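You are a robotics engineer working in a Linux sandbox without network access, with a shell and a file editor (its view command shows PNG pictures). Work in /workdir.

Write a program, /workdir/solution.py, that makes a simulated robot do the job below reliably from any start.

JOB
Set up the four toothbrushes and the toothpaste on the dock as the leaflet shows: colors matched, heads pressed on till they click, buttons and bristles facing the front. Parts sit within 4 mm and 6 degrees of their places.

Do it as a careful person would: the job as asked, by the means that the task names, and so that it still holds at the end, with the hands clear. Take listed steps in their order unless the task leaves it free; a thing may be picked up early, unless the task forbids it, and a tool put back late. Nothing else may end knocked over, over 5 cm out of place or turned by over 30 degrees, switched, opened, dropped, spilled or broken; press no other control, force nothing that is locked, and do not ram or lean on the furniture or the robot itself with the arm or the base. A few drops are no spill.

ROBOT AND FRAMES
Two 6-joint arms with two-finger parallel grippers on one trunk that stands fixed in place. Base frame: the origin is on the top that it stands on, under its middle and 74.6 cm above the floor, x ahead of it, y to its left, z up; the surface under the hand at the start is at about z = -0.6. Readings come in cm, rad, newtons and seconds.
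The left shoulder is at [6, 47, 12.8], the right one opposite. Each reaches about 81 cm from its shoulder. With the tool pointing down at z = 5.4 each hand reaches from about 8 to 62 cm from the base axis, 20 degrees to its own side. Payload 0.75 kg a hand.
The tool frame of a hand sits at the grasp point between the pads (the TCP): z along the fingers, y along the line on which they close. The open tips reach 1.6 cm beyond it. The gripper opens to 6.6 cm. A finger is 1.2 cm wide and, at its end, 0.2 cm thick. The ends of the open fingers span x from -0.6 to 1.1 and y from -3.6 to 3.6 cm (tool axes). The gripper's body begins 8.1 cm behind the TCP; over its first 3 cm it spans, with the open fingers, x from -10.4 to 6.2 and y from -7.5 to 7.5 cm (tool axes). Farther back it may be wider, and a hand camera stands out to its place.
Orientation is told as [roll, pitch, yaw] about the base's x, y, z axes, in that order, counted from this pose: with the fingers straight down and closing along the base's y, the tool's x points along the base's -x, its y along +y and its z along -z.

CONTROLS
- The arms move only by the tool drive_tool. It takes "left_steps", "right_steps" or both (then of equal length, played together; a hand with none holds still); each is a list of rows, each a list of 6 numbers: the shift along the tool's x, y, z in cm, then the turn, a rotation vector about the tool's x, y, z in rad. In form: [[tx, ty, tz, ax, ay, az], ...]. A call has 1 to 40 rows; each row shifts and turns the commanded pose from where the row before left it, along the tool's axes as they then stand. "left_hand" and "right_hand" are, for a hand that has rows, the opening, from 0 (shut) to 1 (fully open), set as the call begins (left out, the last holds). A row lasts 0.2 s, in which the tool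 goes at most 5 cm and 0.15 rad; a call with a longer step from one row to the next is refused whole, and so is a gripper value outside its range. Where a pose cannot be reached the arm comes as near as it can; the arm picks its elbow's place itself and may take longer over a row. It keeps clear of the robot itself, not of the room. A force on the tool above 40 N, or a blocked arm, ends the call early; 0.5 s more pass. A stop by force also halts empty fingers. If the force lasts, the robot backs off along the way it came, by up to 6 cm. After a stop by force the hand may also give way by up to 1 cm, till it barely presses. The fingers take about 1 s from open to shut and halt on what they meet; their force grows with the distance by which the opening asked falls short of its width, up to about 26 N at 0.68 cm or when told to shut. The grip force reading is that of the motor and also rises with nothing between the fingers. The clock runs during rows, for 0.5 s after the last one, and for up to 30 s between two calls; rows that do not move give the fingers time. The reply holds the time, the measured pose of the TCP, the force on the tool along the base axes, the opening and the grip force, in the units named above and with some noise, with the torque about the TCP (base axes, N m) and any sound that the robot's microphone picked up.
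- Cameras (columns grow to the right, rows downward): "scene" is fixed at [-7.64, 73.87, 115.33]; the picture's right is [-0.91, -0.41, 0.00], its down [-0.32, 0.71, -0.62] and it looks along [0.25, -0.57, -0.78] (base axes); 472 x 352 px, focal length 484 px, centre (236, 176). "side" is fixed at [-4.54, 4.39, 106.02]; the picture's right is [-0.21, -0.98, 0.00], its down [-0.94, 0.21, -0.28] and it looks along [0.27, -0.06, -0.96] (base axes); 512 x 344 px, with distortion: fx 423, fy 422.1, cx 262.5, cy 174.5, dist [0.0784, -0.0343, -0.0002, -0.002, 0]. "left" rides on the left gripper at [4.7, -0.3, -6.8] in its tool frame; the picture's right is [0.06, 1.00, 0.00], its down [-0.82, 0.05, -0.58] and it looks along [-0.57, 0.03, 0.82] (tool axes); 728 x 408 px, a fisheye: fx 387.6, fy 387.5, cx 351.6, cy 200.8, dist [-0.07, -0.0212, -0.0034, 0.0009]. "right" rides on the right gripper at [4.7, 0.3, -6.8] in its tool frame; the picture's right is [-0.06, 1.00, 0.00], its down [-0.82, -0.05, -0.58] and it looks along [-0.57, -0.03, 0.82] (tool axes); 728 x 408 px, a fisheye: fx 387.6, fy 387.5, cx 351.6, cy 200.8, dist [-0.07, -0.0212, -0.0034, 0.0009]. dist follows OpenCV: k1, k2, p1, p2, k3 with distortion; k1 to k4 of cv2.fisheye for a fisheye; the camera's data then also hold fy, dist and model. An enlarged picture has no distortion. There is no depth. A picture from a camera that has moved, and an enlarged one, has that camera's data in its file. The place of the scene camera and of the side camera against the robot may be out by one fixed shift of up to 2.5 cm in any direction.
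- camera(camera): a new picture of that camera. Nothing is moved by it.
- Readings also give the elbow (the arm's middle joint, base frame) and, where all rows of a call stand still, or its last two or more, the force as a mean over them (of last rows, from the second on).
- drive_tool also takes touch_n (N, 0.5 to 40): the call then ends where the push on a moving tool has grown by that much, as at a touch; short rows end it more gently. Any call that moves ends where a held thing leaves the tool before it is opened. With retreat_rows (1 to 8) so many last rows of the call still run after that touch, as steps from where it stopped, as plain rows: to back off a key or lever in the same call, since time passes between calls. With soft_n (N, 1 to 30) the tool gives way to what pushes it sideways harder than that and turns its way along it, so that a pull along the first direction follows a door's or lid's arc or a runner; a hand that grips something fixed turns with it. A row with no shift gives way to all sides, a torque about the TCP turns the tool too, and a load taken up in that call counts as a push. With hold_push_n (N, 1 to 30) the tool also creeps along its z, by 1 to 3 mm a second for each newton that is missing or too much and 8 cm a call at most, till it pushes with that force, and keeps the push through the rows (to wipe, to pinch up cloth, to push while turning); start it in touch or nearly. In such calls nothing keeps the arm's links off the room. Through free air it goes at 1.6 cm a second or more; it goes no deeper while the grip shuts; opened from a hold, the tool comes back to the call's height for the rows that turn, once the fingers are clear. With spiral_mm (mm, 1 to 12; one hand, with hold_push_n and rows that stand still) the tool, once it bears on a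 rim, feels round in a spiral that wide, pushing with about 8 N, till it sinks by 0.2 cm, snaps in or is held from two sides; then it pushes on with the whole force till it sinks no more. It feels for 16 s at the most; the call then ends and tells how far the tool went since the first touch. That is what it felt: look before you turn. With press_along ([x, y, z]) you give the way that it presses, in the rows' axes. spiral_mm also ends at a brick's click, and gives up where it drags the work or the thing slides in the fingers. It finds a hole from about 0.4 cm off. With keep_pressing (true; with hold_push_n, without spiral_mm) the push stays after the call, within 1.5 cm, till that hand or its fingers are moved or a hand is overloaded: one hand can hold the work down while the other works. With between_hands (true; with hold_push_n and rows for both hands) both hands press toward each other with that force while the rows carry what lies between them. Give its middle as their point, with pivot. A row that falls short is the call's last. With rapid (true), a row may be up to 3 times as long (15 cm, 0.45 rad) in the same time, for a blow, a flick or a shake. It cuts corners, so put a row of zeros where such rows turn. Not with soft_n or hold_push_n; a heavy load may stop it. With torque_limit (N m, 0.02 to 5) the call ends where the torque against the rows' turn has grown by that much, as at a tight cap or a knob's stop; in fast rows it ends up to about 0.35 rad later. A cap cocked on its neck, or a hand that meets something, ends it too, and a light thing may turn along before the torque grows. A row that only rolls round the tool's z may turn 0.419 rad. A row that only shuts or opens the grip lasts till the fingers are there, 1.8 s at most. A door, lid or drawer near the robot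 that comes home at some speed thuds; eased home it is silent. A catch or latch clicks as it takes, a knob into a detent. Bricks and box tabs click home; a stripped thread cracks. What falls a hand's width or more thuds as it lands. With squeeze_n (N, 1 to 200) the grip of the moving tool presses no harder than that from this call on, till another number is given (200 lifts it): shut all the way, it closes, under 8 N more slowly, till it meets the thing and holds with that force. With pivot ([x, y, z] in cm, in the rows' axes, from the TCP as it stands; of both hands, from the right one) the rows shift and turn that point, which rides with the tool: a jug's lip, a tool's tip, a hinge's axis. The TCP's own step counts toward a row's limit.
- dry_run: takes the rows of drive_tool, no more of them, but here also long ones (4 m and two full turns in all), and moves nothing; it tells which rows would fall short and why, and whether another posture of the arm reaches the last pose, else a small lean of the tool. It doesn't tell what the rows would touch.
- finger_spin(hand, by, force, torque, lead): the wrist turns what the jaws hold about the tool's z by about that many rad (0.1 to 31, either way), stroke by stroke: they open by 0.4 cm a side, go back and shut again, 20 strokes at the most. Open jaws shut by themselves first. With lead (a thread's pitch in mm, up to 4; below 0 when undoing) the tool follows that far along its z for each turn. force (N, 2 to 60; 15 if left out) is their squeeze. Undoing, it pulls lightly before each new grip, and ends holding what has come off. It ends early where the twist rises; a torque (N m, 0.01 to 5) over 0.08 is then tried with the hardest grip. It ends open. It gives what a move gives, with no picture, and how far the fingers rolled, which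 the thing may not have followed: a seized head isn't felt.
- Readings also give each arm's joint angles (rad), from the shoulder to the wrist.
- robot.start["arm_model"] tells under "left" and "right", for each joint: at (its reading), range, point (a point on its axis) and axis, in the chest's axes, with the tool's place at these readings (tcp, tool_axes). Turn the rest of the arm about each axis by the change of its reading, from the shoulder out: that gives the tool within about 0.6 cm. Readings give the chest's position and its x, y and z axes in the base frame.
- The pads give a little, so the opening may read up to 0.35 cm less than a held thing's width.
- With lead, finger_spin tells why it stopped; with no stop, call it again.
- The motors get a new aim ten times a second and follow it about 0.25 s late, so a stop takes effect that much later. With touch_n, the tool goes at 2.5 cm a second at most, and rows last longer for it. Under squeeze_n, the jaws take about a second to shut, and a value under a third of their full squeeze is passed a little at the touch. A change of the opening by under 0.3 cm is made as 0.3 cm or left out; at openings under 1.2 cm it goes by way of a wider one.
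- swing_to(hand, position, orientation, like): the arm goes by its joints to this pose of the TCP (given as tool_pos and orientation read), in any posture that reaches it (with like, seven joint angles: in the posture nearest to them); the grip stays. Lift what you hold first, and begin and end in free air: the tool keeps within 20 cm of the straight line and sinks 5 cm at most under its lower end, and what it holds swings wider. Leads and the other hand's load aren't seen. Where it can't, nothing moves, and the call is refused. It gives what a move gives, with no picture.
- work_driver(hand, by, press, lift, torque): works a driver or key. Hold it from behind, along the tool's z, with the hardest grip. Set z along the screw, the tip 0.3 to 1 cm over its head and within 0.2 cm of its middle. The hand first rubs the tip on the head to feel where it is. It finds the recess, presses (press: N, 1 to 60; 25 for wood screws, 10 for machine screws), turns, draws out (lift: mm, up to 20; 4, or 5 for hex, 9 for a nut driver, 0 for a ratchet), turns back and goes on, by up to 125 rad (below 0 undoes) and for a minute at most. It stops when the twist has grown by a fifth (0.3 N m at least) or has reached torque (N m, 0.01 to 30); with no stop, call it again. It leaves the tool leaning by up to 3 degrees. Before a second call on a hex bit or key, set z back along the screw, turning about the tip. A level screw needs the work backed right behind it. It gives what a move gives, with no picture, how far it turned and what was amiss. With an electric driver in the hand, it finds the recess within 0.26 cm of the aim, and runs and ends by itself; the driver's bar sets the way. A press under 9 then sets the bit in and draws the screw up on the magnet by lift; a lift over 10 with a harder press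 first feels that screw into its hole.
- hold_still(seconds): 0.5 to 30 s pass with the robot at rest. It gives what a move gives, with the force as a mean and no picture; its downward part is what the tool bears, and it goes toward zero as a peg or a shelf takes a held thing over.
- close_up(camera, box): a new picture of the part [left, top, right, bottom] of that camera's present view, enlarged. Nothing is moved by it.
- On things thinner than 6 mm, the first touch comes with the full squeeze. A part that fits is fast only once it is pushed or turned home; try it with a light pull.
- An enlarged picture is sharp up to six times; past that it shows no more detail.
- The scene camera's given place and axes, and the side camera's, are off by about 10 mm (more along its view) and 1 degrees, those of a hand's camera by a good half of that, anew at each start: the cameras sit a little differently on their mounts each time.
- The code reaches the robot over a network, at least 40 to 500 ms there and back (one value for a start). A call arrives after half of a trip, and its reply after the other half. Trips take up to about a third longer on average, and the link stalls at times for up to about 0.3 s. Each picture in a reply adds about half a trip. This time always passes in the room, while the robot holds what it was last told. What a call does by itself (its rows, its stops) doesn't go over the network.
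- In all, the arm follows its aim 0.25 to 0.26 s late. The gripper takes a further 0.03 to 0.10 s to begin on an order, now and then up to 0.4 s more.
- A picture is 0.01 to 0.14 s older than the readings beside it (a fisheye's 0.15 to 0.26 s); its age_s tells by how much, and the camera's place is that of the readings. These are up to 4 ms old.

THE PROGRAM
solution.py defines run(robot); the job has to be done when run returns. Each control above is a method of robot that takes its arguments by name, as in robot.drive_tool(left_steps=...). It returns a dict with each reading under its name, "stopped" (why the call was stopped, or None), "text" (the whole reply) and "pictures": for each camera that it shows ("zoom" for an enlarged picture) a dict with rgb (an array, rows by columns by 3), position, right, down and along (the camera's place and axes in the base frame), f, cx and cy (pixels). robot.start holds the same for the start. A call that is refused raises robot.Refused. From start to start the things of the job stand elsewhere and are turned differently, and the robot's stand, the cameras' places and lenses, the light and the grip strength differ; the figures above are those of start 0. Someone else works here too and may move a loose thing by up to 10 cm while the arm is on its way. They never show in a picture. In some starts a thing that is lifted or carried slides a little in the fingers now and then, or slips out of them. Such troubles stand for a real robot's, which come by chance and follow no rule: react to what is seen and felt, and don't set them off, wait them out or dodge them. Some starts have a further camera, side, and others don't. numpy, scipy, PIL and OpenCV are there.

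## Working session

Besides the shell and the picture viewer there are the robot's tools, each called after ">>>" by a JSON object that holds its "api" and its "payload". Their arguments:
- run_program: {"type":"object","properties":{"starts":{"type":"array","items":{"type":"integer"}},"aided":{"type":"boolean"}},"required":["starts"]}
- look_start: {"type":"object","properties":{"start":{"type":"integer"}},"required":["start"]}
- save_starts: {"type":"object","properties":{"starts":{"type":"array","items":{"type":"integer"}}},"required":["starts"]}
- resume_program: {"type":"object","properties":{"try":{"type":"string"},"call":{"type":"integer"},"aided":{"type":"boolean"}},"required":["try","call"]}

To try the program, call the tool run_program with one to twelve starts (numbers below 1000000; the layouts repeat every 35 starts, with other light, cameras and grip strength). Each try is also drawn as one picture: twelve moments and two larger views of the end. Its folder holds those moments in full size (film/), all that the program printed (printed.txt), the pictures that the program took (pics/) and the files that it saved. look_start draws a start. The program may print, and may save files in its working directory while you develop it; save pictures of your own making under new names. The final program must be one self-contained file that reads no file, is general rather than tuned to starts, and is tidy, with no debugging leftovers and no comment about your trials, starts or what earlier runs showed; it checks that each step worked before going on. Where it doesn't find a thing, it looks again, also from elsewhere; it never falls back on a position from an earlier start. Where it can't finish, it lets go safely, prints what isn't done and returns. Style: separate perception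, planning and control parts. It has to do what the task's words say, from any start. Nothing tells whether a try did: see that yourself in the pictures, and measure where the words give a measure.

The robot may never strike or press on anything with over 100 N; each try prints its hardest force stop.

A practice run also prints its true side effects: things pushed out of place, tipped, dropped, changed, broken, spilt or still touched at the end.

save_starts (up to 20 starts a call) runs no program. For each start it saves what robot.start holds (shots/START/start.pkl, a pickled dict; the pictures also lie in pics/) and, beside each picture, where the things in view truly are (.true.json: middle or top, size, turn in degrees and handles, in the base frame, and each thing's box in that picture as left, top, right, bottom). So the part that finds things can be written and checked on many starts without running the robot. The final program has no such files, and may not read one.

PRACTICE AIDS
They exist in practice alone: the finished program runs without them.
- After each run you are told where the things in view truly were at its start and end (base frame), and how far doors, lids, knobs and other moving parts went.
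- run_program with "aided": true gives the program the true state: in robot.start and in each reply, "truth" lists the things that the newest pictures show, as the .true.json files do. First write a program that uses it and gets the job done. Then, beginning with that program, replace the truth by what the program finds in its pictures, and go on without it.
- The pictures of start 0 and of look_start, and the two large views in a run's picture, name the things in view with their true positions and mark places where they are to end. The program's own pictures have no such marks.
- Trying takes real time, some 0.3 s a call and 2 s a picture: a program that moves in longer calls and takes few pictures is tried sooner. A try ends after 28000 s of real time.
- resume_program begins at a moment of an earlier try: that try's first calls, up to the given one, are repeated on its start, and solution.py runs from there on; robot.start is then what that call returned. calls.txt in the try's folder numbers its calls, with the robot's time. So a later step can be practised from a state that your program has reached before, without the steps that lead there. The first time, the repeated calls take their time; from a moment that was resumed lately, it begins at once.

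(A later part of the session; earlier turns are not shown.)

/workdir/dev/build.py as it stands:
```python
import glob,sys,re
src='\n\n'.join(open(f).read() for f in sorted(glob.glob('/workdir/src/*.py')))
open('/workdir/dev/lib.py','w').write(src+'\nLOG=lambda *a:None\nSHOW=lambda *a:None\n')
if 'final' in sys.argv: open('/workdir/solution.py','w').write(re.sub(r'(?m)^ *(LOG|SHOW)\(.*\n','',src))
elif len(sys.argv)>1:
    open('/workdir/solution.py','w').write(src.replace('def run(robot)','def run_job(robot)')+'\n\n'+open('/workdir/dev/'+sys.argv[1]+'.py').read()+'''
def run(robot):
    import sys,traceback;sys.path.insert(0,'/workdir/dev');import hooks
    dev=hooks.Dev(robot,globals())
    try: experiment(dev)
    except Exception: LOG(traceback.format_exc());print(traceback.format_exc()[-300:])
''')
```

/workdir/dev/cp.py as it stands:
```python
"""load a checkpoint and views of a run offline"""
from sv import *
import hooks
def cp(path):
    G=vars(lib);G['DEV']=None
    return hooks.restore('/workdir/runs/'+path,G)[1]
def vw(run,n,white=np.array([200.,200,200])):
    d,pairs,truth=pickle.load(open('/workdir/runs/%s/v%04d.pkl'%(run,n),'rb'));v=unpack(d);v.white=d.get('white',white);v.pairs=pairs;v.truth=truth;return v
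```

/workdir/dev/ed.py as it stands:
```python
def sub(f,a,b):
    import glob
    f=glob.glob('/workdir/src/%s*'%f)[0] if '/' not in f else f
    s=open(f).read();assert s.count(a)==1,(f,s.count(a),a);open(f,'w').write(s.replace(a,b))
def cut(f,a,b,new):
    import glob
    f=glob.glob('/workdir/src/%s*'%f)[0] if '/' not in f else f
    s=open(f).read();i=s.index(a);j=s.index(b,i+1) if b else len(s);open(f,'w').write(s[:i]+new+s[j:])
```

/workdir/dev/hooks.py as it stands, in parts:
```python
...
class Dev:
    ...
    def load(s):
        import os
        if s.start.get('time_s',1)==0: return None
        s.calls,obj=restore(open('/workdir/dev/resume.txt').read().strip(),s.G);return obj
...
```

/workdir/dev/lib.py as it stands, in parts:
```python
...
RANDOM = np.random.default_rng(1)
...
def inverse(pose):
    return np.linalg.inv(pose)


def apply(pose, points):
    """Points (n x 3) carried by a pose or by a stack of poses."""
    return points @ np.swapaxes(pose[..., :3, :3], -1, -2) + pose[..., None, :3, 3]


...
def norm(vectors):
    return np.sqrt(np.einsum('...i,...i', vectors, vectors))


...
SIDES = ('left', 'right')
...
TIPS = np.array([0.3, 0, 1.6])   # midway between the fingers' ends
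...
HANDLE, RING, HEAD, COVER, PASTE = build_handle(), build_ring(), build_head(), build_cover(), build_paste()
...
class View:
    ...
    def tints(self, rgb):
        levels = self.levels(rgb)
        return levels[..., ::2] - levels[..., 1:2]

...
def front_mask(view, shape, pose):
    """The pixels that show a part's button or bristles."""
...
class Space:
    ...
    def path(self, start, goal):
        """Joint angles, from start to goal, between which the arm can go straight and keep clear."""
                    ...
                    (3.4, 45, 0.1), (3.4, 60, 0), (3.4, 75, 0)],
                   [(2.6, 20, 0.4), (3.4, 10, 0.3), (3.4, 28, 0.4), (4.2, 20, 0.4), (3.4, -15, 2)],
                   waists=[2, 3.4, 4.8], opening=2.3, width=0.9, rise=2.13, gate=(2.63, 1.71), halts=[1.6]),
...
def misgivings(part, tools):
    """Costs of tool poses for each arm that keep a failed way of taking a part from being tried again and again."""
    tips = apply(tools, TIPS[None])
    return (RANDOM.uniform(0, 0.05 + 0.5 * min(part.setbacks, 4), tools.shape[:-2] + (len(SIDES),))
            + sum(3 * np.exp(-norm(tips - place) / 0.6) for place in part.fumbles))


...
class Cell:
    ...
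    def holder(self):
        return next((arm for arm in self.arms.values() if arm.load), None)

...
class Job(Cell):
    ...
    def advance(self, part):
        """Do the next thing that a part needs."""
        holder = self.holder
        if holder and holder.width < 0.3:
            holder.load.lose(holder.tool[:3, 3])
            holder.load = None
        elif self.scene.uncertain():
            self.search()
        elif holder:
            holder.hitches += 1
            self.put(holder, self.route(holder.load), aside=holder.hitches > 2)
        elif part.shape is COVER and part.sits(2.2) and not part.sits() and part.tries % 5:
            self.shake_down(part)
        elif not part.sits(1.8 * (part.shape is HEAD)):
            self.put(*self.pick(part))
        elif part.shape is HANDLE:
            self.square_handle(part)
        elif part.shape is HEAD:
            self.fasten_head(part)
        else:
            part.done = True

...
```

```bash
cd /workdir && cat src/80_job.py src/38_spin.py
```

```text
# ======================================================================================
# The robot at its table: moving about and looking
# ======================================================================================

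ABOVE_ALL = 19.0


class Cell:
    """Moves the arms safely and keeps the scene up to date."""

    REST = np.array([0, -0.7, 1.7, 0, 1.7, 0])

    def __init__(self, robot):
        self.arms = {side: Arm(robot, side) for side in SIDES}
        self.arms['left'].other, self.arms['right'].other = self.arms['right'], self.arms['left']
        self.scene = Scene({side: arm.nominal.base[:3, 3] for side, arm in self.arms.items()})

    @property
    def holder(self):
        return next((arm for arm in self.arms.values() if arm.load), None)

    def space(self, arm, balls=None, without=()):
        """An arm's room; while a thing's place is uncertain, the hand has to stay above all."""
        solids = self.scene.solids(without) + [(PARKED_ARM, self.scene.bases[arm.other.side]), self.scene.backdrop()]
        floor = ABOVE_ALL if self.scene.uncertain() else 0
        return Space(arm.true, solids, arm.balls() if balls is None else balls, floor)

    def screens(self, without):
        """The solids that hide other things, an opaque load among them."""
        loads = [(arm.load.shape, arm.load_pose) for arm in self.arms.values() if arm.load]
        return self.scene.screens(without) + [(shape, pose) for shape, pose in loads if shape is not COVER]

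    def travel(self, arm, q):
        if not in_range(q):
            raise Setback(f'the {arm.side} arm cannot reach there')
        if np.abs(q - arm.q).max() > 0.01:
            self.park(arm.other)
            arm.follow(self.space(arm).path(arm.q, q), 0.8 if arm.load else 1)

    def park(self, arm):
        if np.abs(arm.q - self.REST).max() > 0.1:
            arm.follow(self.space(arm).path(arm.q, self.REST))

    def open_wide(self, arm):
        """Take empty fingers out of their camera's way."""
        if not arm.load and arm.width < 6 and self.space(arm, hand_balls(FULL_OPENING)).room(arm.q[None])[0] > 1:
            arm.grip(FULL_OPENING)

    def wake(self):
        """Lift both hands over everything and draw them back."""
        for arm in self.arms.values():
            arm.take_aim()
            arm.grip(FULL_OPENING)
            inward = (arm.true.base - arm.tool)[:3, 3] * [1, 1, 0]
            rise = max(30 - arm.tool[2, 3], 1)
            arm.slide(shift(unit(inward) * max(norm(inward) - 30, 0) + [0, 0, rise]) @ arm.tool, pace=1)

    def calibrate(self):
        """Sight the dock from many sides with each hand, to learn where the hands and cameras truly are.

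        Returns the views that were taken."""
        calibration = Calibration({side: arm.nominal for side, arm in self.arms.items()})
        taken = [(view, arm, q) for arm in self.arms.values() for view, q in self.circle_dock(arm, calibration)]
        for view, arm, q in taken:
            view.place(arm.true.camera(q))
        LOG('state', calibration.state, 'cost', (calibration.misfits(calibration.state) ** 2).sum() / 2)
        return [view for view, _, _ in taken]

    def circle_dock(self, arm, calibration, wanted=9):
        """Gather an arm's sightings of the dock; return the views, each with the posture in which it was taken."""
        dock, sightings = self.scene.dock, calibration.sightings[arm.side]
        taken, whites, hint = [], [], AHEAD
        for attempt in range(40):
            try:
                self.face_dock(arm, calibration, hint, attempt)
            except Setback:
                continue
            view = arm.look(breadth=0.74)
            taken.append((view, arm.q))
            fits = [find_large([view], dock, slack=(1.1, 0.06))] if len(sightings) < 3 else []
            if dock.pose is not None:
                doubt = calibration.doubt(arm.side, arm.q) + 9 * calibration.NOISE
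                fits.append(fit_shape([view], DOCK, dock.pose, doubt, tries=80))
            fit = max(fits, key=lambda fit: fit.score)
            LOG('cal', arm.side, fit.score, fit.shown)
            if fit.good(0.5):
                hint = fit.pose[:3, 3]
            if fit.score > 0.65 and fit.shown > (0.9 if len(sightings) < 3 else 0.6):
                calibration.add_dock(arm.side, arm.q, view, fit)
                whites.extend(view.pixels_at(apply(fit.pose, DOCK.inner_probes)))
                if len(sightings) == wanted:
                    calibration.add_fingertips(arm.side, [view for view, _ in taken[-wanted:]])
                dock.pose = calibration.dock_pose() if any(calibration.sightings.values()) else None
                for each in self.arms.values():
                    each.true = calibration.kinematics(each.side)
            if len(sightings) == wanted:
                arm.white[:] = np.median(whites, 0)
                return taken
        raise Stuck('the dock was not found')

    def face_dock(self, arm, calibration, hint, attempt):
        """Go to where a look at the dock tells most; while its place is unknown, look ever wider round the hint."""
        dock, misses = self.scene.dock, attempt - len(calibration.sightings[arm.side])
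        if dock.pose is None:
            targets = hint + RANDOM.normal(0, min(1.5 * attempt, 9), (1, 3)) * LEVEL
            q = vantages(self.space(arm), targets, (36, 42), (40, 88))
            cost = arm.true.camera(q)[:, 2, 2] - 3 * arm.sees(q, around(targets, 12)).mean(1)
        else:
            q = vantages(self.space(arm), dock.middle[None], (26, 40), (40, 88))
            cost = (0.5 * norm(q - arm.q) - 25 * arm.sees(q, apply(dock.pose, DOCK.inner_probes)).mean(1)
                    - np.linalg.slogdet(calibration.doubt(arm.side, q) + calibration.NOISE)[1])
        self.travel(arm, q[cheapest(cost + RANDOM.normal(0, 0.3 * misses, len(q)))])

    def search(self, views=()):
        """Look from ever new places, first where the missing things are likeliest, till all are found."""
        scene, views = self.scene, deque(views, 12)
        points = np.pad(grid(*WORK_AREA, 4), ((0, 0), (0, 1)), constant_values=2)
        seen = np.zeros(len(points))
        for count in range(100):
            for thing in scene.missing():
                if thing.support is None and views:
                    fit = find_large(views, thing, scene.screens())
                    LOG('large', thing.name, fit.score, fit.shown)
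                    if fit.score > 0.5 and fit.shown > 0.5:
                        scene.set_down(thing, fit.pose)
                elif count % 10 == 0 and thing.lost_near_seat:
                    with suppress(Setback):
                        self.examine(thing.support)
                        self.look_on_seat(thing)
            if not scene.uncertain():
                return
            worth = 0.2 ** seen * sum(thing.likelihood(points) for thing in scene.missing())
            with suppress(Setback):
                hunches = [hunch for thing in scene.missing() for hunch in thing.hunches]
                arm = self.peer_at(RANDOM.choice(hunches)) if hunches and count % 2 else self.overlook(points, worth)
                views.append(arm.look())
                seen += (arm.sees(arm.q[None], points)[0] * sharpness(points, views[-1].eye)
                         * np.where(hidden(views[-1].eye, points, scene.screens()), 0.5, 1))
                SHOW('search', views[-1], (TRAY, scene.tray.pose), (LEAFLET, scene.leaflet.pose))
                if all(thing in scene.parts for thing in scene.missing()):
                    self.confirm(arm)
                    self.spot(arm, views[-1])
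                    for part in scene.missing():
                        if count > 15 or part.last_place is not None:
                            self.spot_anyhow(arm, views[-1], part)
        raise Stuck('not found: ' + ', '.join(thing.name for thing in scene.uncertain()))

    def look_on_seat(self, part):
        """See from low down whether a part is on its seat, and how deep."""
        corners = apply(part.goal, part.shape.corners)
        arm = self.sight(part, corners, cone(UPWARD, 62, 90))
        self.open_wide(arm)
        view = arm.look(around(corners, 1.5))
        fit = fit_on_seat(view, part, self.scene.screens([part])) if self.fit_seat(view, part, 0.2) else NO_FIT
        LOG('  on seat', part.name, fit.score, fit.shown, fit.pose is not None and (to_twist(inverse(part.goal) @ fit.pose), DEV.compare(part, fit.pose)), 'elev %.0f' % (np.arcsin(unit(view.eye - corners.mean(0))[2]) / DEG))
        SHOW('refit', view, (part.shape, fit.pose))
        if fit.good(0.4) and part.colour in ('clear', colour_of(view, part.shape, fit.pose)):
            part.pose = fit.pose
        else:
            part.lose(corners.mean(0))

    def fit_seat(self, view, part, slack):
        """Update the pose of a part's support from what a view shows of it near the seat; return whether it did."""
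        support = part.support
        on_dock = support.shape is DOCK
        stack = [part] if on_dock else [other for other in self.scene.parts if other.support is support]
        doubt = spread(support.pose, shift(part.mouth.mean(0)), slack, [0.004, 0.004, slack / 15 * on_dock])
        fit = fit_shape([view], SEATS[part.shape], support.pose, doubt, self.screens(stack + [support]))
        LOG('  seat', fit.score, fit.shown, ((fit.pose - part.support.pose) @ part.seat @ up(HANDLING[part.shape].gate[0]))[:3, 3], 'tilt %.1f' % (tilt_of(fit.pose) / DEG), 'eye', view.eye - part.goal[:3, 3])
        SHOW('hold', view, (part.shape, None), (SEATS[part.shape], fit.pose))
        if fit.good(0.08):
            support.pose = fit.pose
        return fit.good(0.08)

    def overlook(self, points, worth):
        """Bring a camera to where it sees the points that are worth most, and glimpsed parts anew; return its arm."""
        glimpsed = [part for part in self.scene.parts if part.glimpse is not None]
        sides = np.vstack([0 * points] + [part.glimpse for part in glimpsed])
        points = np.vstack([points] + [part.middle for part in glimpsed])
        worth = np.r_[worth / (worth.sum() or 1), np.full(len(glimpsed), 0.03)]
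        options = []
        for arm in self.arms.values():
            q = vantages(self.space(arm), RANDOM.choice(points, 200, p=worth / worth.sum()), (28, 42), (45, 75))
            eyes = arm.true.camera(q)[:, None, :3, 3]
            ways = unit(eyes - points)
            anew = ((ways * sides).sum(2) < 0.93) & (ways[..., 2] * norm(sides) < 0.92)
            gain = (arm.sees(q, points) * sharpness(points, eyes) * anew) @ worth
            options += zip(gain * RANDOM.uniform(0.9, 1, len(q)) * (1 - 0.1 * norm(q - arm.q)), [arm] * len(q), q)
        _, arm, q = options[cheapest(np.array([-option[0] for option in options]))[0]]
        self.travel(arm, q)
        self.open_wide(arm)
        return arm

    def peer_at(self, place):
        """Bring a camera near a place, from whichever side; return its arm."""
        side = np.r_[RANDOM.normal(size=2), 1.5]
        arm = self.sight(None, around((place + 2 * UPWARD)[None], 2), cone(side, 0, 10))
        self.open_wide(arm)
        return arm

    def confirm(self, arm):
        """Keep or drop the glimpsed parts that a camera now sees from another side."""
        eye = arm.true.camera(arm.q)[:3, 3]
        for part in self.scene.parts:
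            if (part.glimpse is not None and unit(eye - part.middle) @ part.glimpse < 0.96
                    and not vague(part.shape, part.pose, eye) and arm.sees(arm.q[None], part.corners).mean() > 0.6):
                view = arm.look(around(part.corners, 1))
                fit = fit_again(view, part, self.scene.screens([part]), 0.5, 0.3)
                LOG('  confirm', part.name, fit.score, fit.shown, (fit.pose - part.pose)[:3, 3], DEV.compare(part, fit.pose))
                SHOW('confirm', view, (part.shape, fit.pose))
                if fit.good(0.5):
                    part.pose, part.glimpse = fit.pose, None
                elif fit.shown > 0.6:
                    part.lose(part.last_place)

    def spot(self, arm, view):
        """Note the missing parts that a view shows standing or lying."""
        scene, places = self.scene, open_places(self.scene)
        for shape in (PASTE, HANDLE, RING, HEAD, COVER):
            for ways in stances_of(shape):
                wanted = sum(part.shape is shape for part in scene.missing())
                if wanted:
                    for pose, cov in guesses(view, unexplained(view, scene), shape, ways, places, wanted + 2):
                        self.try_guess(arm, view, shape, pose, cov)

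    def spot_anyhow(self, arm, view, part):
        """Note a missing part that leans on or lies among other things; its colour tells where to look for it."""
        scene, places, coloured = self.scene, open_places(self.scene), part.shape is not COVER
        among = [other for other in scene.parts if coloured and other.colour != part.colour and not other.done]
        mask = unexplained(view, scene, among)
        if coloured:
            hunch = stray_colour(view, mask, part.colour, places)
            LOG('  hunch', part.name, hunch)
            if hunch is None:
                return
            part.hunches.append(hunch)
            places = places[norm(np.cross(places - hunch, unit(view.eye - hunch))) < 2 + 0.7 * part.shape.height]
        for pose, cov in guesses(view, mask, part.shape, leanings_of(part.shape), places, 2):
            self.try_guess(arm, view, part.shape, pose, cov, among, 0.5 if coloured else 0.65)

    def try_guess(self, arm, view, shape, pose, cov, among=(), shown=0.65):
        """Look closely where a view may show a part, maybe `among` others, and note it if it is there."""
        scene, solids = self.scene, self.scene.solids([self.scene.tray, *among])
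        kind = [part for part in scene.parts if part.shape is shape and not (part.held or part.done or part in among)]
        if all(part.pose is not None for part in kind) or overlaps(shape, pose, solids):
            return
        rough = fit_shape([view], shape, pose, cov, scene.screens(), tries=16)
        if rough.score < (0.42 if shape is COVER and tilt_of(pose) < 0.1 else 0.52) or rough.shown < shown:
            return
        close = arm.look(around(apply(rough.pose, shape.corners), 0.5))
        fit = fit_shape([close], shape, surfaced(shape, rough.pose, view.eye), cov / 2, scene.screens())
        colour = colour_of(close, shape, fit.pose) if fit.good(shown) else None
        LOG('  guess', shape.name, round(tilt_of(pose) / DEG), rough.score, fit.score, fit.shown, colour, fit.pose[:3, 3])
        SHOW('guess %s %.2f' % (shape.name, fit.score), close, (shape, fit.pose))
        alike = [part for part in kind if part.colour == colour]
        if alike and not overlaps(shape, fit.pose, solids):
            part = min(alike, key=lambda part: part.pose is not None)
            part.pose, part.front_known = surfaced(shape, fit.pose, view.eye), False
            part.glimpse = unit(view.eye - part.middle)

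    def sight(self, thing, points, amiss=cone(UPWARD, 0, 180), near=None):
        """Bring a camera to where it sees points of a thing well, from a direction that is little `amiss`;
        return its arm.  A hand with a load does this itself, and close to the posture `near`."""
        middle, screens, options = points.mean(0), self.scene.screens([thing]), []
        for arm in [self.holder] if self.holder else self.arms.values():
            first, space = arm.q if near is None else near, self.space(arm)
            others = vantages(space, middle[None], (16, 28), (15, 85)) if near is None else stand_offs(space, near)
            q = np.vstack([first, others])
            eyes = arm.true.camera(q)[:, :3, 3]
            cost = ((0.4 if near is None else 2) * norm(q - first) + 8 * (1 - arm.sees(q, points).mean(1))
                    + 0.15 * np.maximum(norm(eyes - middle) - 22, 0) + 5.2 * amiss(unit(eyes - middle)))
            options += [(cost[index] + 8 * hidden(eyes[index], points, screens).mean(), arm, q[index])
                        for index in np.argsort(cost)[:30]]
        _, arm, q = min(options, key=lambda option: option[0])
        self.travel(arm, q)
        return arm

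    def refit(self, view, thing, slack=0.3):
        """Update a thing's pose from a view, if it shows there; it is lost if it plainly does not."""
        fit = fit_again(view, thing, self.screens([thing]), slack)
        LOG('  refit', thing.name, fit.score, fit.shown, (fit.pose - thing.pose)[:3, 3], 'tilt %.1f' % (tilt_of(fit.pose) / DEG), DEV.compare(thing, fit.pose))
        SHOW('refit', view, (thing.shape, fit.pose))
        if fit.good(0.25):
            thing.pose = fit.pose
        elif fit.score < 0.3 and fit.shown > 0.7 and not thing.done:
            thing.lose(thing.middle)
        return fit.good(0.25)

    def examine(self, thing):
        """Make sure that a thing, and all that is near it, still is where it was."""
        amiss = cone(thing.pose[:3, 2], 25, 48) if tilt_of(thing.pose) < 1 else cone(UPWARD, 0, 25)
        for _ in range(3):
            arm = self.sight(thing, thing.corners, amiss)
            self.open_wide(arm)
            nearby = [other for other in self.scene.parts + [self.scene.tray]
                      if other is not thing and other.pose is not None and not other.done
                      and other.shape.distance(apply(inverse(other.pose), thing.middle[None]), 20)[0] < 10]
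            if nearby:
                view = arm.look(around(np.vstack([other.corners for other in nearby]), 1))
                for other in nearby:
                    self.refit(view, other)
            if self.refit(arm.look(around(thing.corners, 1)), thing, 0.5):
                return
            if thing.pose is None:
                break
            amiss = cone(np.r_[unit(RANDOM.normal(size=2)), 1], 0, 20)
        else:
            thing.lose(thing.middle)
        raise Setback(f'the {thing.name} is not where it was')

    def find_open_end(self, cover):
        """Look at a lying cover from above and from both ends, to tell which way round it is."""
        ways, scores = [copy(cover), copy(cover)], np.zeros(2)
        ways[1].pose = cover.pose @ up(COVER.height) @ turn(0, np.pi)
        for sign in (0, 1, -1):
            arm = self.sight(cover, cover.corners, cone(sign * cover.pose[:3, 2] + 0.9 * UPWARD, 0, 10))
            view = arm.look(around(cover.corners, 1))
            scores += [fit_again(view, way, self.scene.screens(), 0.3).score for way in ways]
            LOG('  ends', scores, unit(view.eye - cover.middle) @ cover.pose[:3, 2])
            SHOW('ends', view, (COVER, cover.pose))
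        cover.pose = ways[np.argmax(scores)].pose

    def find_front(self, part):
        """Turn a handle's or head's pose toward its button or bristles; return whether they could be measured."""
        shape, stands = part.shape, tilt_of(part.pose) < 1
        evidence, tried = np.zeros(len(TURNS)), []
        for attempt in range(5 if stands else 1):
            front = around(apply(part.pose, FRONTS[shape][0]), 0.8)
            aimed = stands and (attempt or part.front_known)
            arm = self.sight(part, front, front_zone(part, tried) if aimed else cone(UPWARD, 25 * stands, 70))
            view = arm.look(part.corners)
            tried.append(unit(view.eye - front.mean(0)))
            if not self.refit(view, part, 0.15):
                self.examine(part)
                continue
            evidence += front_evidence(view, shape, part.colour, part.pose)
            best = np.argmax(evidence + 0.01 * sum(np.roll(evidence, index) for index in range(-8, 9)))
            found, near = evidence[best] > 0.25, not 1 < best < len(TURNS) - 1
            LOG('  front', attempt, best, evidence[best], evidence[0])
            elsewhere = found and not near and (attempt or evidence[0] < 0.75 * evidence[best])
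            if not part.front_known or evidence[0] < -0.5 or elsewhere:
                part.pose, evidence, part.front_known = part.pose @ TURNS[best], np.roll(evidence, -best), False
            angle = fine_turn(view, shape, part.pose, self.scene.screens([part])) if found else None
            if angle is not None:
                part.pose, part.front_known = part.pose @ turn(2, angle), True
                LOG('  fine', angle / DEG, DEV.compare(part, part.pose))
                return True
            if attempt and near and off_front(shape, part.pose, tried[-1]) > 15 * DEG:  # no hand gets before it
                break
        return False
def front_mask(view, shape, pose):
    """The pixels that show a part's button or bristles."""
    patch, shield = FRONTS[shape]
    mask = view.paint(np.zeros_like(view.free), apply(pose, patch), 1)
    if apply(inverse(pose), view.eye[None])[0, 1] > patch[:, 1].max():
        view.paint(mask, apply(pose, shield), 0)
    return mask & view.free


def front_evidence(view, shape, colour, pose):
    """For each of the TURNS of a part, the area (cm2) that looks like its front, less the area that does not."""
    cue = view.cue(colour)
    odds = np.clip(4 * (cue - 0.6) if shape is HEAD else 4 * (0.4 - cue), -1, 1)
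    masks = (front_mask(view, shape, turned) for turned in pose @ TURNS)
    pixel = norm(apply(pose, FRONTS[shape][0]).mean(0) - view.eye) / view.f
    areas = np.array([cv2.mean(odds, mask)[0] * cv2.countNonZero(mask) for mask in masks]) * pixel ** 2
    # Toward a handle's edge, shade and background pass for a button.
    facing = -unit((inverse(pose @ TURNS) @ view.pose)[:, :2, 3])[:, 1]
    return np.where((facing > 0.5) | (shape is HEAD), areas, np.minimum(areas, 0))


def off_front(shape, pose, ways):
    """By what angle directions miss those from which a part's turn can be measured; below 0 if they are among them."""
    x, y, z = np.clip(ways @ pose[:3, :3], -1, 1).T
    if shape is HEAD:
        return np.maximum(27 * DEG - np.arcsin(z), np.abs(np.arccos(-y) - 87 * DEG) - 48 * DEG)
    return np.maximum(np.arcsin(z) - 55 * DEG, np.abs(np.arctan2(x, -y)) - 45 * DEG)


def tuft_turn(view, pose):
    """The turn about its axis that lines a head up with the streaks of its tufts; None if they do not stand out."""
    grey = cv2.GaussianBlur(view.rgb.astype(np.float32).sum(2), (0, 0), 1)
    gradient = np.stack([cv2.Scharr(grey, -1, 1, 0), cv2.Scharr(grey, -1, 0, 1)], -1)
    angles, angle = np.arange(-60, 60, 0.25) * DEG, 0
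    for _ in range(3):
        rows, columns = np.array(np.nonzero(front_mask(view, HEAD, pose @ turn(2, angle))))[:, ::3]
        slopes, flat = gradient[rows, columns], (np.c_[columns, rows] - view.centre) / view.f
        planes = unit(np.c_[slopes, -(slopes * flat).sum(1)]) @ (view.back @ pose)[:3, :3]
        askew, weights = planes[:, :2] @ [-np.sin(angles), np.cos(angles)], np.sqrt(norm(slopes))
        votes = weights @ np.exp(-0.5 * (askew / 0.05) ** 2)
        last, angle = angle, angles[np.argmax(votes)]
        if abs(angle - last) < 4 * DEG and votes.max() > 0.14 * weights.sum():
            return angle
    return None


def button_turn(view, pose, screens):
    """The small turn about its axis that lines a handle up with its button."""
    fit = fit_shape([view], HANDLE_WITH_BUTTON, pose, spread(pose, pose, 0.03, [0.003, 0.003, 0.1]), screens)
    return yaw_of(inverse(pose) @ fit.pose)


def fine_turn(view, shape, pose, screens):
    """The turn that brings a part's pose exactly onto its front; None if the view does not serve for that."""
    angle = tuft_turn(view, pose) if shape is HEAD else button_turn(view, pose, screens)
    pose = pose @ turn(2, angle or 0)
    patch = apply(pose, FRONTS[shape][0])
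    in_sight = view.shows(patch).all() and not hidden(view.eye, patch, screens).any()
    LOG('  from', *(lambda x, y, z: (np.arctan2(x, -y) / DEG, np.arcsin(z) / DEG))(*unit(view.eye - patch.mean(0)) @ pose[:3, :3]), angle, in_sight)
    return angle if in_sight and off_front(shape, pose, unit(view.eye - patch.mean(0))) < 0 else None
```

```bash
cd /workdir && sed -n 125,255p src/15_models.py
```

```text
         COVER: Shape('brush').mount(RING, HANDLE_SHOULDER).mount(HEAD, HANDLE_SHOULDER + RING_HEIGHT)}
MOUTHS = {HANDLE: [2.8], PASTE: [2.8], RING: [0.8, 1.5], HEAD: [0.3, 1.5], COVER: [2, 6]}
# The band where a part wears its colour, from one (r, z) to another.
BANDS = {HANDLE: [(1.45, 3.6), (1.35, 11.6)], RING: [(0.85, 0.7), (1.3, 0.55)], HEAD: [(0.97, 0.16), (0.97, 0.3)],
         COVER: [(1.27, 1), (1.27, 7)], PASTE: [(1.8, 4), (1.8, 10)]}
SOCKET = Shape('socket').lathe([(SOCKET_FLOOR, 2.15), (SOCKET_TOP, 2.15)], 999)
TRUNK = Shape('trunk').lathe([(0, 6.3), (5, 6.3), (14, 4), (100, 3)], 999)
ARM_BASE = Shape('arm base').box([-22, -10.2, 0], [10.2, 10.2, 1.2]).lathe([(1, 9), (2.5, 6.5), (17, 6)], 999)
ARM_BASE.box([-19, -5, 0], [0, 5, 6])
GUARDED = build_guarded()
PARKED_ARM = Shape('parked arm').box([-20, -8, 20], [28, 8, 70])
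WALL = Shape('wall').box([-150, 21, 0], [150, 99, 99])
BACKDROP = Shape('backdrop').box([-150, 21, 0], [150, 99, 99]).box([-150, 11, 0], [150, 99, 30])


class Thing:
    """A thing on the table: its shape and colour, its pose (None while unknown) and where on what it belongs."""

    def __init__(self, shape, colour, support=None, seat=None):
        self.shape, self.colour, self.support, self.seat = shape, colour, support, seat
        self.name = f'{colour} {shape.name}'
        self.pose = self.last_place = None
        self.glimpse = None  # the direction from which it was seen, as long as that was the only one
        self.hunches = []    # where its colour has shown since it went missing
        self.fumbles = []    # where the fingertips were when taking it failed
        self.skew = 0.0      # how far it is turned against its support, once it is fast on that
        self.tries = self.setbacks = 0
        self.held = self.front_known = self.clicked = self.done = False

    def lose(self, place):
        """The thing is no longer where it was, but likely near the given place."""
        self.pose, self.last_place, self.glimpse, self.hunches = None, place, None, []
        self.held = self.front_known = self.done = False

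    def likelihood(self, points):
        """How likely the missing thing is at each of the points."""
        if self.last_place is None:
            return np.exp(-norm(points - AHEAD) / 30)
        return np.exp(-norm((points - self.last_place) * LEVEL) / 9)

    @property
    def lost_near_seat(self):
        return (self.last_place is not None and self.support is not None and self.support.pose is not None
                and norm((self.last_place - self.goal[:3, 3])[:2]) < 12)

    @property
    def middle(self):
        return apply(self.pose, self.shape.bounds).mean(0)

    @property
    def corners(self):
        return apply(self.pose, self.shape.corners)

    @property
    def goal(self):
        return self.support.pose @ self.seat

    def over_seat(self, height):
        return (self.goal @ up(height))[:3, 3]

    @property
    def mouth(self):
        """Points round the place where the part goes onto its support."""
        return around(apply(self.goal, on_axis(MOUTHS[self.shape])), 1.4)

    @property
    def offset(self):
        """The pose as seen from the goal."""
        return inverse(self.goal) @ self.pose

    def sits(self, lift=0.0):
        """Whether it stands on its seat, or leans up to `lift` over it, however it is turned."""
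        if self.pose is None or self.support.pose is None:
            return False
        offset, highest = self.offset, lift + (0.5 if self.support.shape is DOCK else 0.25)
        return norm(offset[:2, 3]) < 0.6 and -0.45 < offset[2, 3] < highest and tilt_of(offset) < 0.1 + 0.1 * lift


class Scene:
    """All that is known of the table, whose top is the plane z = 0.  `parts` is in the leaflet's order."""

    def __init__(self, shoulders):
        self.dock, self.tray, self.leaflet = Thing(DOCK, 'white'), Thing(TRAY, 'wood'), Thing(LEAFLET, 'white')
        sockets = {colour: shift([x, 0, SOCKET_FLOOR]) for colour, x in SOCKET_X.items()}
        handles = [Thing(HANDLE, colour, self.dock, sockets[colour]) for colour in COLOURS]
        on_ring = up(HANDLE_SHOULDER + RING_HEIGHT)
        self.steps = [handles,
                      [Thing(RING, handle.colour, handle, up(HANDLE_SHOULDER)) for handle in handles],
                      [Thing(HEAD, handle.colour, handle, on_ring) for handle in handles],
                      [Thing(COVER, 'clear', handle, on_ring) for handle in handles],
                      [Thing(PASTE, 'teal', self.dock, sockets['teal'])]]
        self.parts = sum(self.steps, [])
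        self.things = [self.dock, self.tray, self.leaflet] + self.parts
        self.bases = {side: upright(*shoulder[:2], 0) for side, shoulder in shoulders.items()}

    def missing(self):
        return [thing for thing in self.things if thing.pose is None and not thing.held]

    def uncertain(self):
        """The things that are missing, or were seen from one side only."""
        return self.missing() + [part for part in self.parts if part.glimpse is not None]

    def set_down(self, thing, pose):
        """Note a thing's new pose; what is seated on it has gone along."""
        thing.pose = pose
        for part in self.parts:
            if part.support is thing and part.done:
                self.set_down(part, part.goal)

    def solids(self, without=()):
        """(shape, pose) of all that stands on the table."""
        things = [(thing.shape, thing.pose) for thing in self.things if thing.pose is not None and thing not in without]
        return things + [(TRUNK, np.eye(4))] + [(ARM_BASE, pose) for pose in self.bases.values()]

    def backdrop(self):
        """(shape, pose) of the wall behind the leaflet or, till that is seen, of all the room that the two may fill."""
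        if self.leaflet.pose is None:
            return BACKDROP, upright(28 if self.dock.pose is None else min(self.dock.pose[0, 3] + 8, 41), 0, -np.pi / 2)
        return WALL, upright(*self.leaflet.pose[:2, 3], yaw_of(self.leaflet.pose))

    def screens(self, without=()):
        """The solids that hide other things."""
        return [(shape, pose) for shape, pose in self.solids(without) if shape not in (COVER, TRAY)]

    def ground(self, points):
        """The points (x, y) with the height of what a thing would rest on there."""
        points = np.pad(points[:, :2], ((0, 0), (0, 1)))
        for thing, top in ((self.tray, TRAY_TOP), (self.dock, SOCKET_FLOOR)):
            if thing.pose is not None:
                points[(np.abs(apply(inverse(thing.pose), points)) < thing.shape.bounds[1])[:, :2].all(1), 2] = top
        return points
```

```bash
cd /workdir && PYTHONPATH=dev python3 - <<'E'
from ed import sub,cut
sub('55','(3.4, 28, 0.4), (4.2, 20, 0.4), (3.4, -15, 2)]','(3.4, 28, 0.4), (4.2, 20, 0.9), (3.4, -15, 2)]')
sub('55','''    tips = apply(tools, TIPS[None])
    return (RANDOM.uniform(0, 0.05 + 0.5 * min(part.setbacks, 4), tools.shape[:-2] + (len(SIDES),))
            + sum(3 * np.exp(-norm(tips - place) / 0.6) for place in part.fumbles))''',
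'''    tips, feet = apply(tools, TIPS[None]), (inverse(tools) @ part.pose)[..., None, :3, 3]
    return (RANDOM.uniform(0, 0.05 + 0.5 * min(part.setbacks, 4), tools.shape[:-2] + (len(SIDES),))
            + sum(3 * np.exp(-norm(tips - place) / 0.6) for place in part.fumbles)
            + sum(np.exp(-norm(feet - place) / 0.5) for place in part.bad_holds))''')
sub('15','''        self.fumbles = []    # where the fingertips were when taking it failed
''','''        self.fumbles = []    # where the fingertips were when taking it failed
        self.bad_holds = []  # where its foot was in the hand when seating it failed
''')
sub('90','''            holder.hitches += 1
''','''            holder.hitches += 1
            holder.load.bad_holds.append(holder.in_hand[:3, 3])
''')
E
python3 dev/build.py && python3 dev/build.py final && python3 dev/lint.py; cat dev/mock.py | head -50
```

```text
unused top ['run']
unused attrs set()
unused methods []
long funcs [('path', 31)]
2441 lines; longest 120 over 120: 0
[]
"""offline run of the job's logic and planning from a setup checkpoint: ideal arm, stubbed perception"""
import sys; sys.path.insert(0,'/workdir/dev')
from cp import *
import re,time,glob,collections,traceback
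class Robot:
    Refused=KeyboardInterrupt
    def __init__(s,no):
        s.start=pickle.load(open(f'/workdir/shots/0/start.pkl','rb'));s.t=0;s.width={k:6.6 for k in SIDES};s.T={};s.want=0
    def reply(s):
        r=dict(stopped=None,text='',heard='snap' if s.press else None)
        for k,T in s.T.items():
            p=inverse(BASE_HEIGHT)@T@DOWN
            r.update({k+'_tool_pos':p[:3,3],k+'_orientation':Rotation.from_matrix(p[:3,:3]).as_euler('xyz'),k+'_width':s.width[k],k+'_force':[0,0,0],k+'_grasp_force':0})
        return r
    def drive_tool(s,**k):
        s.press=any(f.name=='press' for f in traceback.extract_stack(limit=5))
        for side in SIDES:
            for row in k.get(side+'_steps',[]): s.T[side]=s.T[side]@from_twist(row);s.t+=.2
            if side+'_hand' in k: s.width[side]=6.6*k[side+'_hand'] or s.want
        s.t+=.8;return s.reply()
    def close_up(s,camera,box):
        T=inverse(BASE_HEIGHT)@s.T[camera]@s.job.arms[camera].nominal.mount
        return {'pictures':{'zoom':dict(rgb=np.zeros((60,60,3),np.uint8),f=40,cx=30,cy=30,position=T[:3,3],right=T[:3,0],down=T[:3,1],along=T[:3,2])}}
def play(run,verbose=0):
    log=open('/workdir/runs/%s/log.txt'%run).read();n=int(re.search(r'(\d+) .*CHECKPOINT setup',log)[1]);old=cp('%s/cp%04d.pkl'%(run,n))
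    lib.Softness.USUAL=lib.Softness.USUAL*0
    r=Robot(0);j=r.job=lib.Job(r);j.scene.bases=old.scene.bases;count=collections.Counter();worst=collections.defaultdict(float)
    for a,b in zip(j.scene.things,old.scene.things): a.pose=b.pose
    for k,a in j.arms.items():
        b=old.arms[k];a.nominal,a.true,a.q,a.lens=b.nominal,b.true,b.q,b.lens;a.aim=r.T[k]=a.nominal.tool(a.q)
    def LOG(*a):
        count[a[0]]+=1
        if a[0] in('PICK','TWIST'): r.want=[HANDLING[p.shape].width for p in j.scene.parts if p.name==a[1]][0]
        if a[0]=='PICK': k=a[1].split()[1];worst[k]=max(worst[k],round(float(a[2]),1))
        if a[0] in ('PICK','PUT','TWIST') and verbose or verbose>1: print('%.0f'%r.t,*[round(float(x),2) if isinstance(x,(float,np.floating)) else x for x in a])
        if count['SETBACK']==15 and a[0]=='SETBACK': raise Stuck('limit')
    class DEV: compare=save=lambda *a:'';line_up=True
    lib.LOG=LOG;lib.DEV=DEV
    lib.fit_shape=lambda views,shape,pose,cov,*a,**k:Fit(pose,cov,.9,.9)
    spin={}
    def evidence(view,shape,colour,pose):
        first=(shape,colour) not in spin;spin[shape,colour]=1
        return np.eye(36)[lib.RANDOM.integers(36) if first else 0]
    lib.front_evidence=evidence;lib.fine_turn=lambda *a:0.0
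    t=time.process_time()
    try: j.do_all()
    except Stuck as e: print('STUCK',e)
    j.withdraw();j.report()
    print(run,'sim %.0f cpu %.0f'%(r.t,time.process_time()-t),{k:count[k] for k in('PICK','TWIST','SETBACK')},dict(worst),[p.name for p in j.scene.parts if not p.done])
    return j
```

```bash
cd /workdir && cat src/20_view.py; grep -n "front " runs/052_start123/log.txt | awk '$0 ~ /-[01]\./' | head -30
```

```text
# ======================================================================================
# Perception
# ======================================================================================

# Colours as log(red / green) and log(blue / green).
TINTS = {'blue': (-0.4, 0.7), 'pink': (0.26, 0.08), 'green': (-0.56, -0.5), 'orange': (0.44, -0.6),
         'teal': (-1.1, 0.03), 'wood': (0.08, -0.17)}


class View:
    """An undistorted picture with its camera's pose and the colour that white has in that camera.

    `free` marks the pixels that the fingers leave."""

    def __init__(self, picture, pose, white):
        self.white = white
        light = cv2.GaussianBlur(np.square(picture['rgb'], dtype=np.float32), (0, 0), 0.8)
        self.rgb = np.rint(np.sqrt(light)).astype(np.uint8)
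        self.f = picture['f']
        self.centre = np.array([picture['cx'], picture['cy']]) - 0.5
        self.size = np.array(self.rgb.shape[1::-1])
        self.free = np.pad(np.ones(self.size[::-1] - 2, np.uint8), 1)
        self.place(pose)

    def place(self, pose):
        self.pose, self.back, self.eye = pose, inverse(pose), pose[:3, 3]

    def coarsened(self, f):
        """The view with a focal length of at most f."""
        if f >= self.f:
            return self
        view = copy(self)
        view.size = (self.size * f / self.f).astype(int)
        view.rgb = cv2.resize(self.rgb, view.size, interpolation=cv2.INTER_AREA)
        view.free = cv2.resize(self.free, view.size, interpolation=cv2.INTER_NEAREST)
        view.f, view.centre = self.f * view.size[0] / self.size[0], (self.centre + 0.5) * view.size / self.size - 0.5
        return view

    def project(self, points):
        local = points @ self.back[:3, :3].T + self.back[:3, 3]
        return local[..., :2] / np.maximum(local[..., 2:], 1e-3) * self.f + self.centre

    def cells(self, x, y, z):
        """Flat indices of the pixels nearest to points in the camera's frame."""
        (width, height), scale = self.size.tolist(), self.f / np.maximum(z, 1)
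        column = np.clip(x * scale + float(self.centre[0] + 0.5), 0, width - 1).astype(np.int32)
        return np.clip(y * scale + float(self.centre[1] + 0.5), 0, height - 1).astype(np.int32) * width + column

    def pixels_at(self, points):
        return self.rgb.reshape(-1, 3)[self.cells(*apply(self.back, points).T)]

    def shows(self, points):
        pixels = self.project(points)
        inside = ((pixels > 3) & (pixels < self.size - 4)).all(-1)
        cells = np.where(inside[..., None], pixels + 0.5, 0).astype(int)
        return inside & (self.free[cells[..., 1], cells[..., 0]] > 0)

    def paint(self, mask, corners, value, margin=0):
        """Set the pixels of a mask that a convex body covers."""
        hull = cv2.convexHull(np.clip(self.project(corners) + 0.5, -2e4, 2e4).astype(np.int32))
        cv2.fillConvexPoly(mask, hull, value)
        return cv2.polylines(mask, [hull], True, value, int(2 * margin) + 1)

    def levels(self, rgb):
        return np.log(rgb * np.float32(self.white.mean() / self.white) + 8)

    def tints(self, rgb):
        levels = self.levels(rgb)
        return levels[..., ::2] - levels[..., 1:2]

    def cue(self, colour):
        """How well each pixel goes with a colour, from 0 to 1."""
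        if colour == 'white':
            red, green, blue = np.moveaxis(self.levels(self.rgb), 2, 0)
            return np.clip(0.5 * np.minimum(np.minimum(red, green), blue) - 1.8 - np.abs(blue - red), 0, 1)
        tint, tints = np.float32(TINTS[colour]), self.tints(self.rgb)
        along, aside = tints @ tint / (tint @ tint), tints @ (tint[::-1] * np.float32([1, -1])) / (tint @ tint)
        return np.clip(np.minimum(along, 1) - np.maximum(np.abs(aside) - 0.2 * along, 0), 0, 1)

    @cached_property
    def grain(self):
        """Each pixel's edge as a complex number: its strength (0 to 1), at twice the angle at which it runs."""
        logs = cv2.GaussianBlur(np.log(self.rgb + np.float32(30)), (0, 0), 1)
        x, y = cv2.Sobel(logs, -1, 1, 0), cv2.Sobel(logs, -1, 0, 1)
        field = cv2.GaussianBlur(np.dstack([(y * y - x * x).sum(2), -2 * (x * y).sum(2)]), (0, 0), 1.4)
        return (field[..., 0] + 1j * field[..., 1]) / (norm(field) + 0.002)

    def edges_across(self, pixels, normals, reach, keep=5):
        """Offsets and strengths (0 to 1) of the clearest edges on a line across each pixel."""
        across = np.arange(-reach - 2, reach + 3)[None, :, None] * normals[:, None] + pixels[:, None]
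        along = normals[:, None, ::-1] * [1, -1]
        lines = [cv2.remap(self.rgb, (across + side * along).astype(np.float32), None, cv2.INTER_LINEAR,
                           borderMode=cv2.BORDER_REPLICATE).astype(np.float32) for side in (-3, -1, 1, 3)]
        mean = sum(lines) / 4
        light = mean ** 2.4
        rise = norm(light[:, 2:] - light[:, :-2])
        askew = norm(lines[3] - lines[0])[:, 2:-2] / 3
        before, here, after = rise[:, :-2], rise[:, 1:-1], rise[:, 2:]
        contrast = np.maximum(norm(mean[:, 3:-1] - mean[:, 1:-3]) - askew, 0) / (mean[:, 2:-2].mean(2) + 60)
        strength = np.where((here > before) & (here >= after), contrast ** 2 / (contrast ** 2 + 0.03 ** 2), 0)
        offset = np.arange(-reach, reach + 1) + 0.5 * (after - before) / np.maximum(2 * here - before - after, 1e-3)
        best = np.argsort(strength * (np.abs(np.arange(-reach, reach + 1)) * 0.3 / reach - 1), 1)[:, :keep]
        strength = np.take_along_axis(strength, best, 1)
        return np.where(strength > 0, np.take_along_axis(offset, best, 1), 0).astype(np.float32), strength
155: 152  259.1    34   front 0 20 0.0 -0.335
158: 154  264.4    35   front 1 28 0.146 -1.298
161: 156  266.9    35   front 2 18 0.0 -1.471
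164: 158  274.4    35   front 3 33 0.707 -0.803
235: 209  374.8    39   front 1 28 0.057 -1.518
279: 240  421.0    41   front 0 15 0.0 -1.199
282: 242  426.9    42   front 1 8 0.938 -1.469
596: 464  779.6    64   front 0 12 0.433 -1.676
660: 508  857.4    67   front 0 14 0.0 -1.424
668: 512  865.5    68   front 0 18 0.24 -0.057
694: 527  902.3    69   front 0 21 0.765 -0.706
717: 541  935.3    70   front 0 19 0.518 -1.732
781: 580 1008.2    73   front 0 17 1.293 -1.629
850: 625 1091.7    76   front 0 0 -0.034 -0.034
853: 627 1093.5    76   front 1 0 -0.533 -0.533
856: 629 1095.5    76   front 2 2 -0.721 -0.954
859: 631 1097.4    76   front 3 0 -1.59 -1.59
862: 633 1100.0    76   front 4 0 -1.287 -1.287
917: 667 1174.5    79   front 3 0 -0.086 -0.086
942: 683 1204.3    80   front 0 0 -0.049 -0.049
945: 685 1206.2    80   front 1 0 -0.023 -0.023
1079: 774 1363.2    86   front 0 0 -0.053 -0.053
1082: 776 1365.0    86   front 1 1 -0.293 -0.375
1099: 786 1376.9    87   front 0 17 0.946 -1.939
```

```bash
cd /workdir && sed -n 846,864p runs/052_start123/log.txt | cut -c1-220; cat dev/cp.py | head -40; ls runs/052_start123 | grep -E "v06(2[5-9]|3[0-3])"
```

```text
 622 1083.0    75   fine -0.516 | T [ 0.05 -0.27 -0.08] tilt 0 dyaw 0.0
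 623 1088.5    76     short right 1.0 [-14  -1   0   8   2  -9] [-1 -1  1 -1  1  1] [-0.05 -0.12 -0.01]
 624 1091.7    76     short left 1 [-1  0  3  3 -5  6] [-1  1 -1 -1  1 -1] [ 0.07 -0.06 -0.09]
 625 1091.7    76   refit blue head 0.849 1.0 [-0.025 -0.017 -0.098] tilt 2.4 | T [-0.09 -0.18 -0.07] tilt 2 dyaw -0.5
 625 1091.7    76   front 0 0 -0.034 -0.034
 626 1093.5    76     short left 1 [ 0 -2  7 -1 -5  8] [-1 -1  1 -1 -1 -1] [-0.04  0.   -0.15]
 627 1093.5    76   refit blue head 0.814 1.0 [ 0.006  0.001 -0.019] tilt 2.6 | T [-0.11 -0.19 -0.05] tilt 2 dyaw -0.5
 627 1093.5    76   front 1 0 -0.533 -0.533
 628 1095.5    76     short left 1 [-2  2 -1  1  2  4] [ 1  1 -1 -1  1  1] [-0.04 -0.01 -0.06]
 629 1095.5    76   refit blue head 0.778 1.0 [ 0.008  0.023 -0.015] tilt 0.5 | T [ 0.05 -0.14 -0.04] tilt 2 dyaw -0.5
 629 1095.5    76   front 2 2 -0.721 -0.954
 630 1097.4    76     short left 1 [-3  1 -1  4  1  4] [ 1  1  1 -1  1  1] [-0.01 -0.   -0.03]
 631 1097.4    76   refit blue head 0.844 1.0 [-0.013 -0.045 -0.058] tilt 6.1 | T [ 0.1  -0.48  0.04] tilt 2 dyaw -20.5
 631 1097.4    76   front 3 0 -1.59 -1.59
 632 1100.0    76     short left 1 [-3  0  1  3 -2  4] [-1  1 -1  1  1 -1] [-0.03 -0.03 -0.05]
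 633 1100.0    76   refit blue head 0.819 1.0 [0.    0.028 0.027] tilt 0.1 | T [ 0.05 -0.11 -0.01] tilt 2 dyaw -20.5
 633 1100.0    76   front 4 0 -1.287 -1.287
 633 1100.0    76   skew 20.554 handle -1.077 False False True z 1.455
 633 1100.0    77 TWIST blue head left 57.296 57.296 lean 0.0 False z 1.455 pitch 59.985 [-0.876 -0.183  1.978 -0.548  1.364  1.671]
"""load a checkpoint and views of a run offline"""
from sv import *
import hooks
def cp(path):
    G=vars(lib);G['DEV']=None
    return hooks.restore('/workdir/runs/'+path,G)[1]
def vw(run,n,white=np.array([200.,200,200])):
    d,pairs,truth=pickle.load(open('/workdir/runs/%s/v%04d.pkl'%(run,n),'rb'));v=unpack(d);v.white=d.get('white',white);v.pairs=pairs;v.truth=truth;return v
v0625.pkl
v0625_refit.jpg
v0627.pkl
v0627_refit.jpg
v0629.pkl
v0629_refit.jpg
v0631.pkl
v0631_refit.jpg
v0633.pkl
v0633_refit.jpg
```

```bash
cd /workdir/dev && cat > /tmp/t1.py <<'E'
import sys; sys.path.insert(0,'/workdir/dev')
from cp import *
tiles=[]
for n in (625,627,629,631,633):
    v=vw('052_start123',n)
    pose=v.pairs[0][1]
    cue=v.cue('blue');m=front_mask(v,HEAD,pose)
    px=v.rgb[m>0]
    print(n,v.white,np.median(px,0),np.percentile(cue[m>0],[10,25,50,75,90]).round(2),np.median(v.tints(px),0))
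    a=v.rgb.copy();cs,_=cv2.findContours(m,cv2.RETR_LIST,cv2.CHAIN_APPROX_NONE);cv2.drawContours(a,cs,-1,(255,0,0),1)
    b=cv2.applyColorMap((cue*255).astype(np.uint8),cv2.COLORMAP_JET)[...,::-1]
    t=np.vstack([cv2.resize(x,(300,380)) for x in (a,b)]);tiles.append(t)
cv2.imwrite('/workdir/view/a.png',np.hstack(tiles)[...,::-1])
E
python3 /tmp/t1.py
```

```text
625 [217.5 216.5 197. ] [114. 136. 173.] [0.34 0.45 0.52 0.79 0.97] [-0.158  0.399]
627 [217.5 216.5 197. ] [132. 151. 185.] [0.24 0.27 0.34 0.82 1.  ] [-0.108  0.279]
629 [217.5 216.5 197. ] [111. 128. 154.] [0.15 0.18 0.49 0.69 1.  ] [-0.144  0.373]
631 [217.5 216.5 197. ] [169. 168. 184.] [0.   0.   0.02 0.18 0.71] [-0.004  0.021]
633 [217.5 216.5 197. ] [ 88. 115. 140.] [0.17 0.6  0.74 0.97 1.  ] [-0.25   0.543]
```

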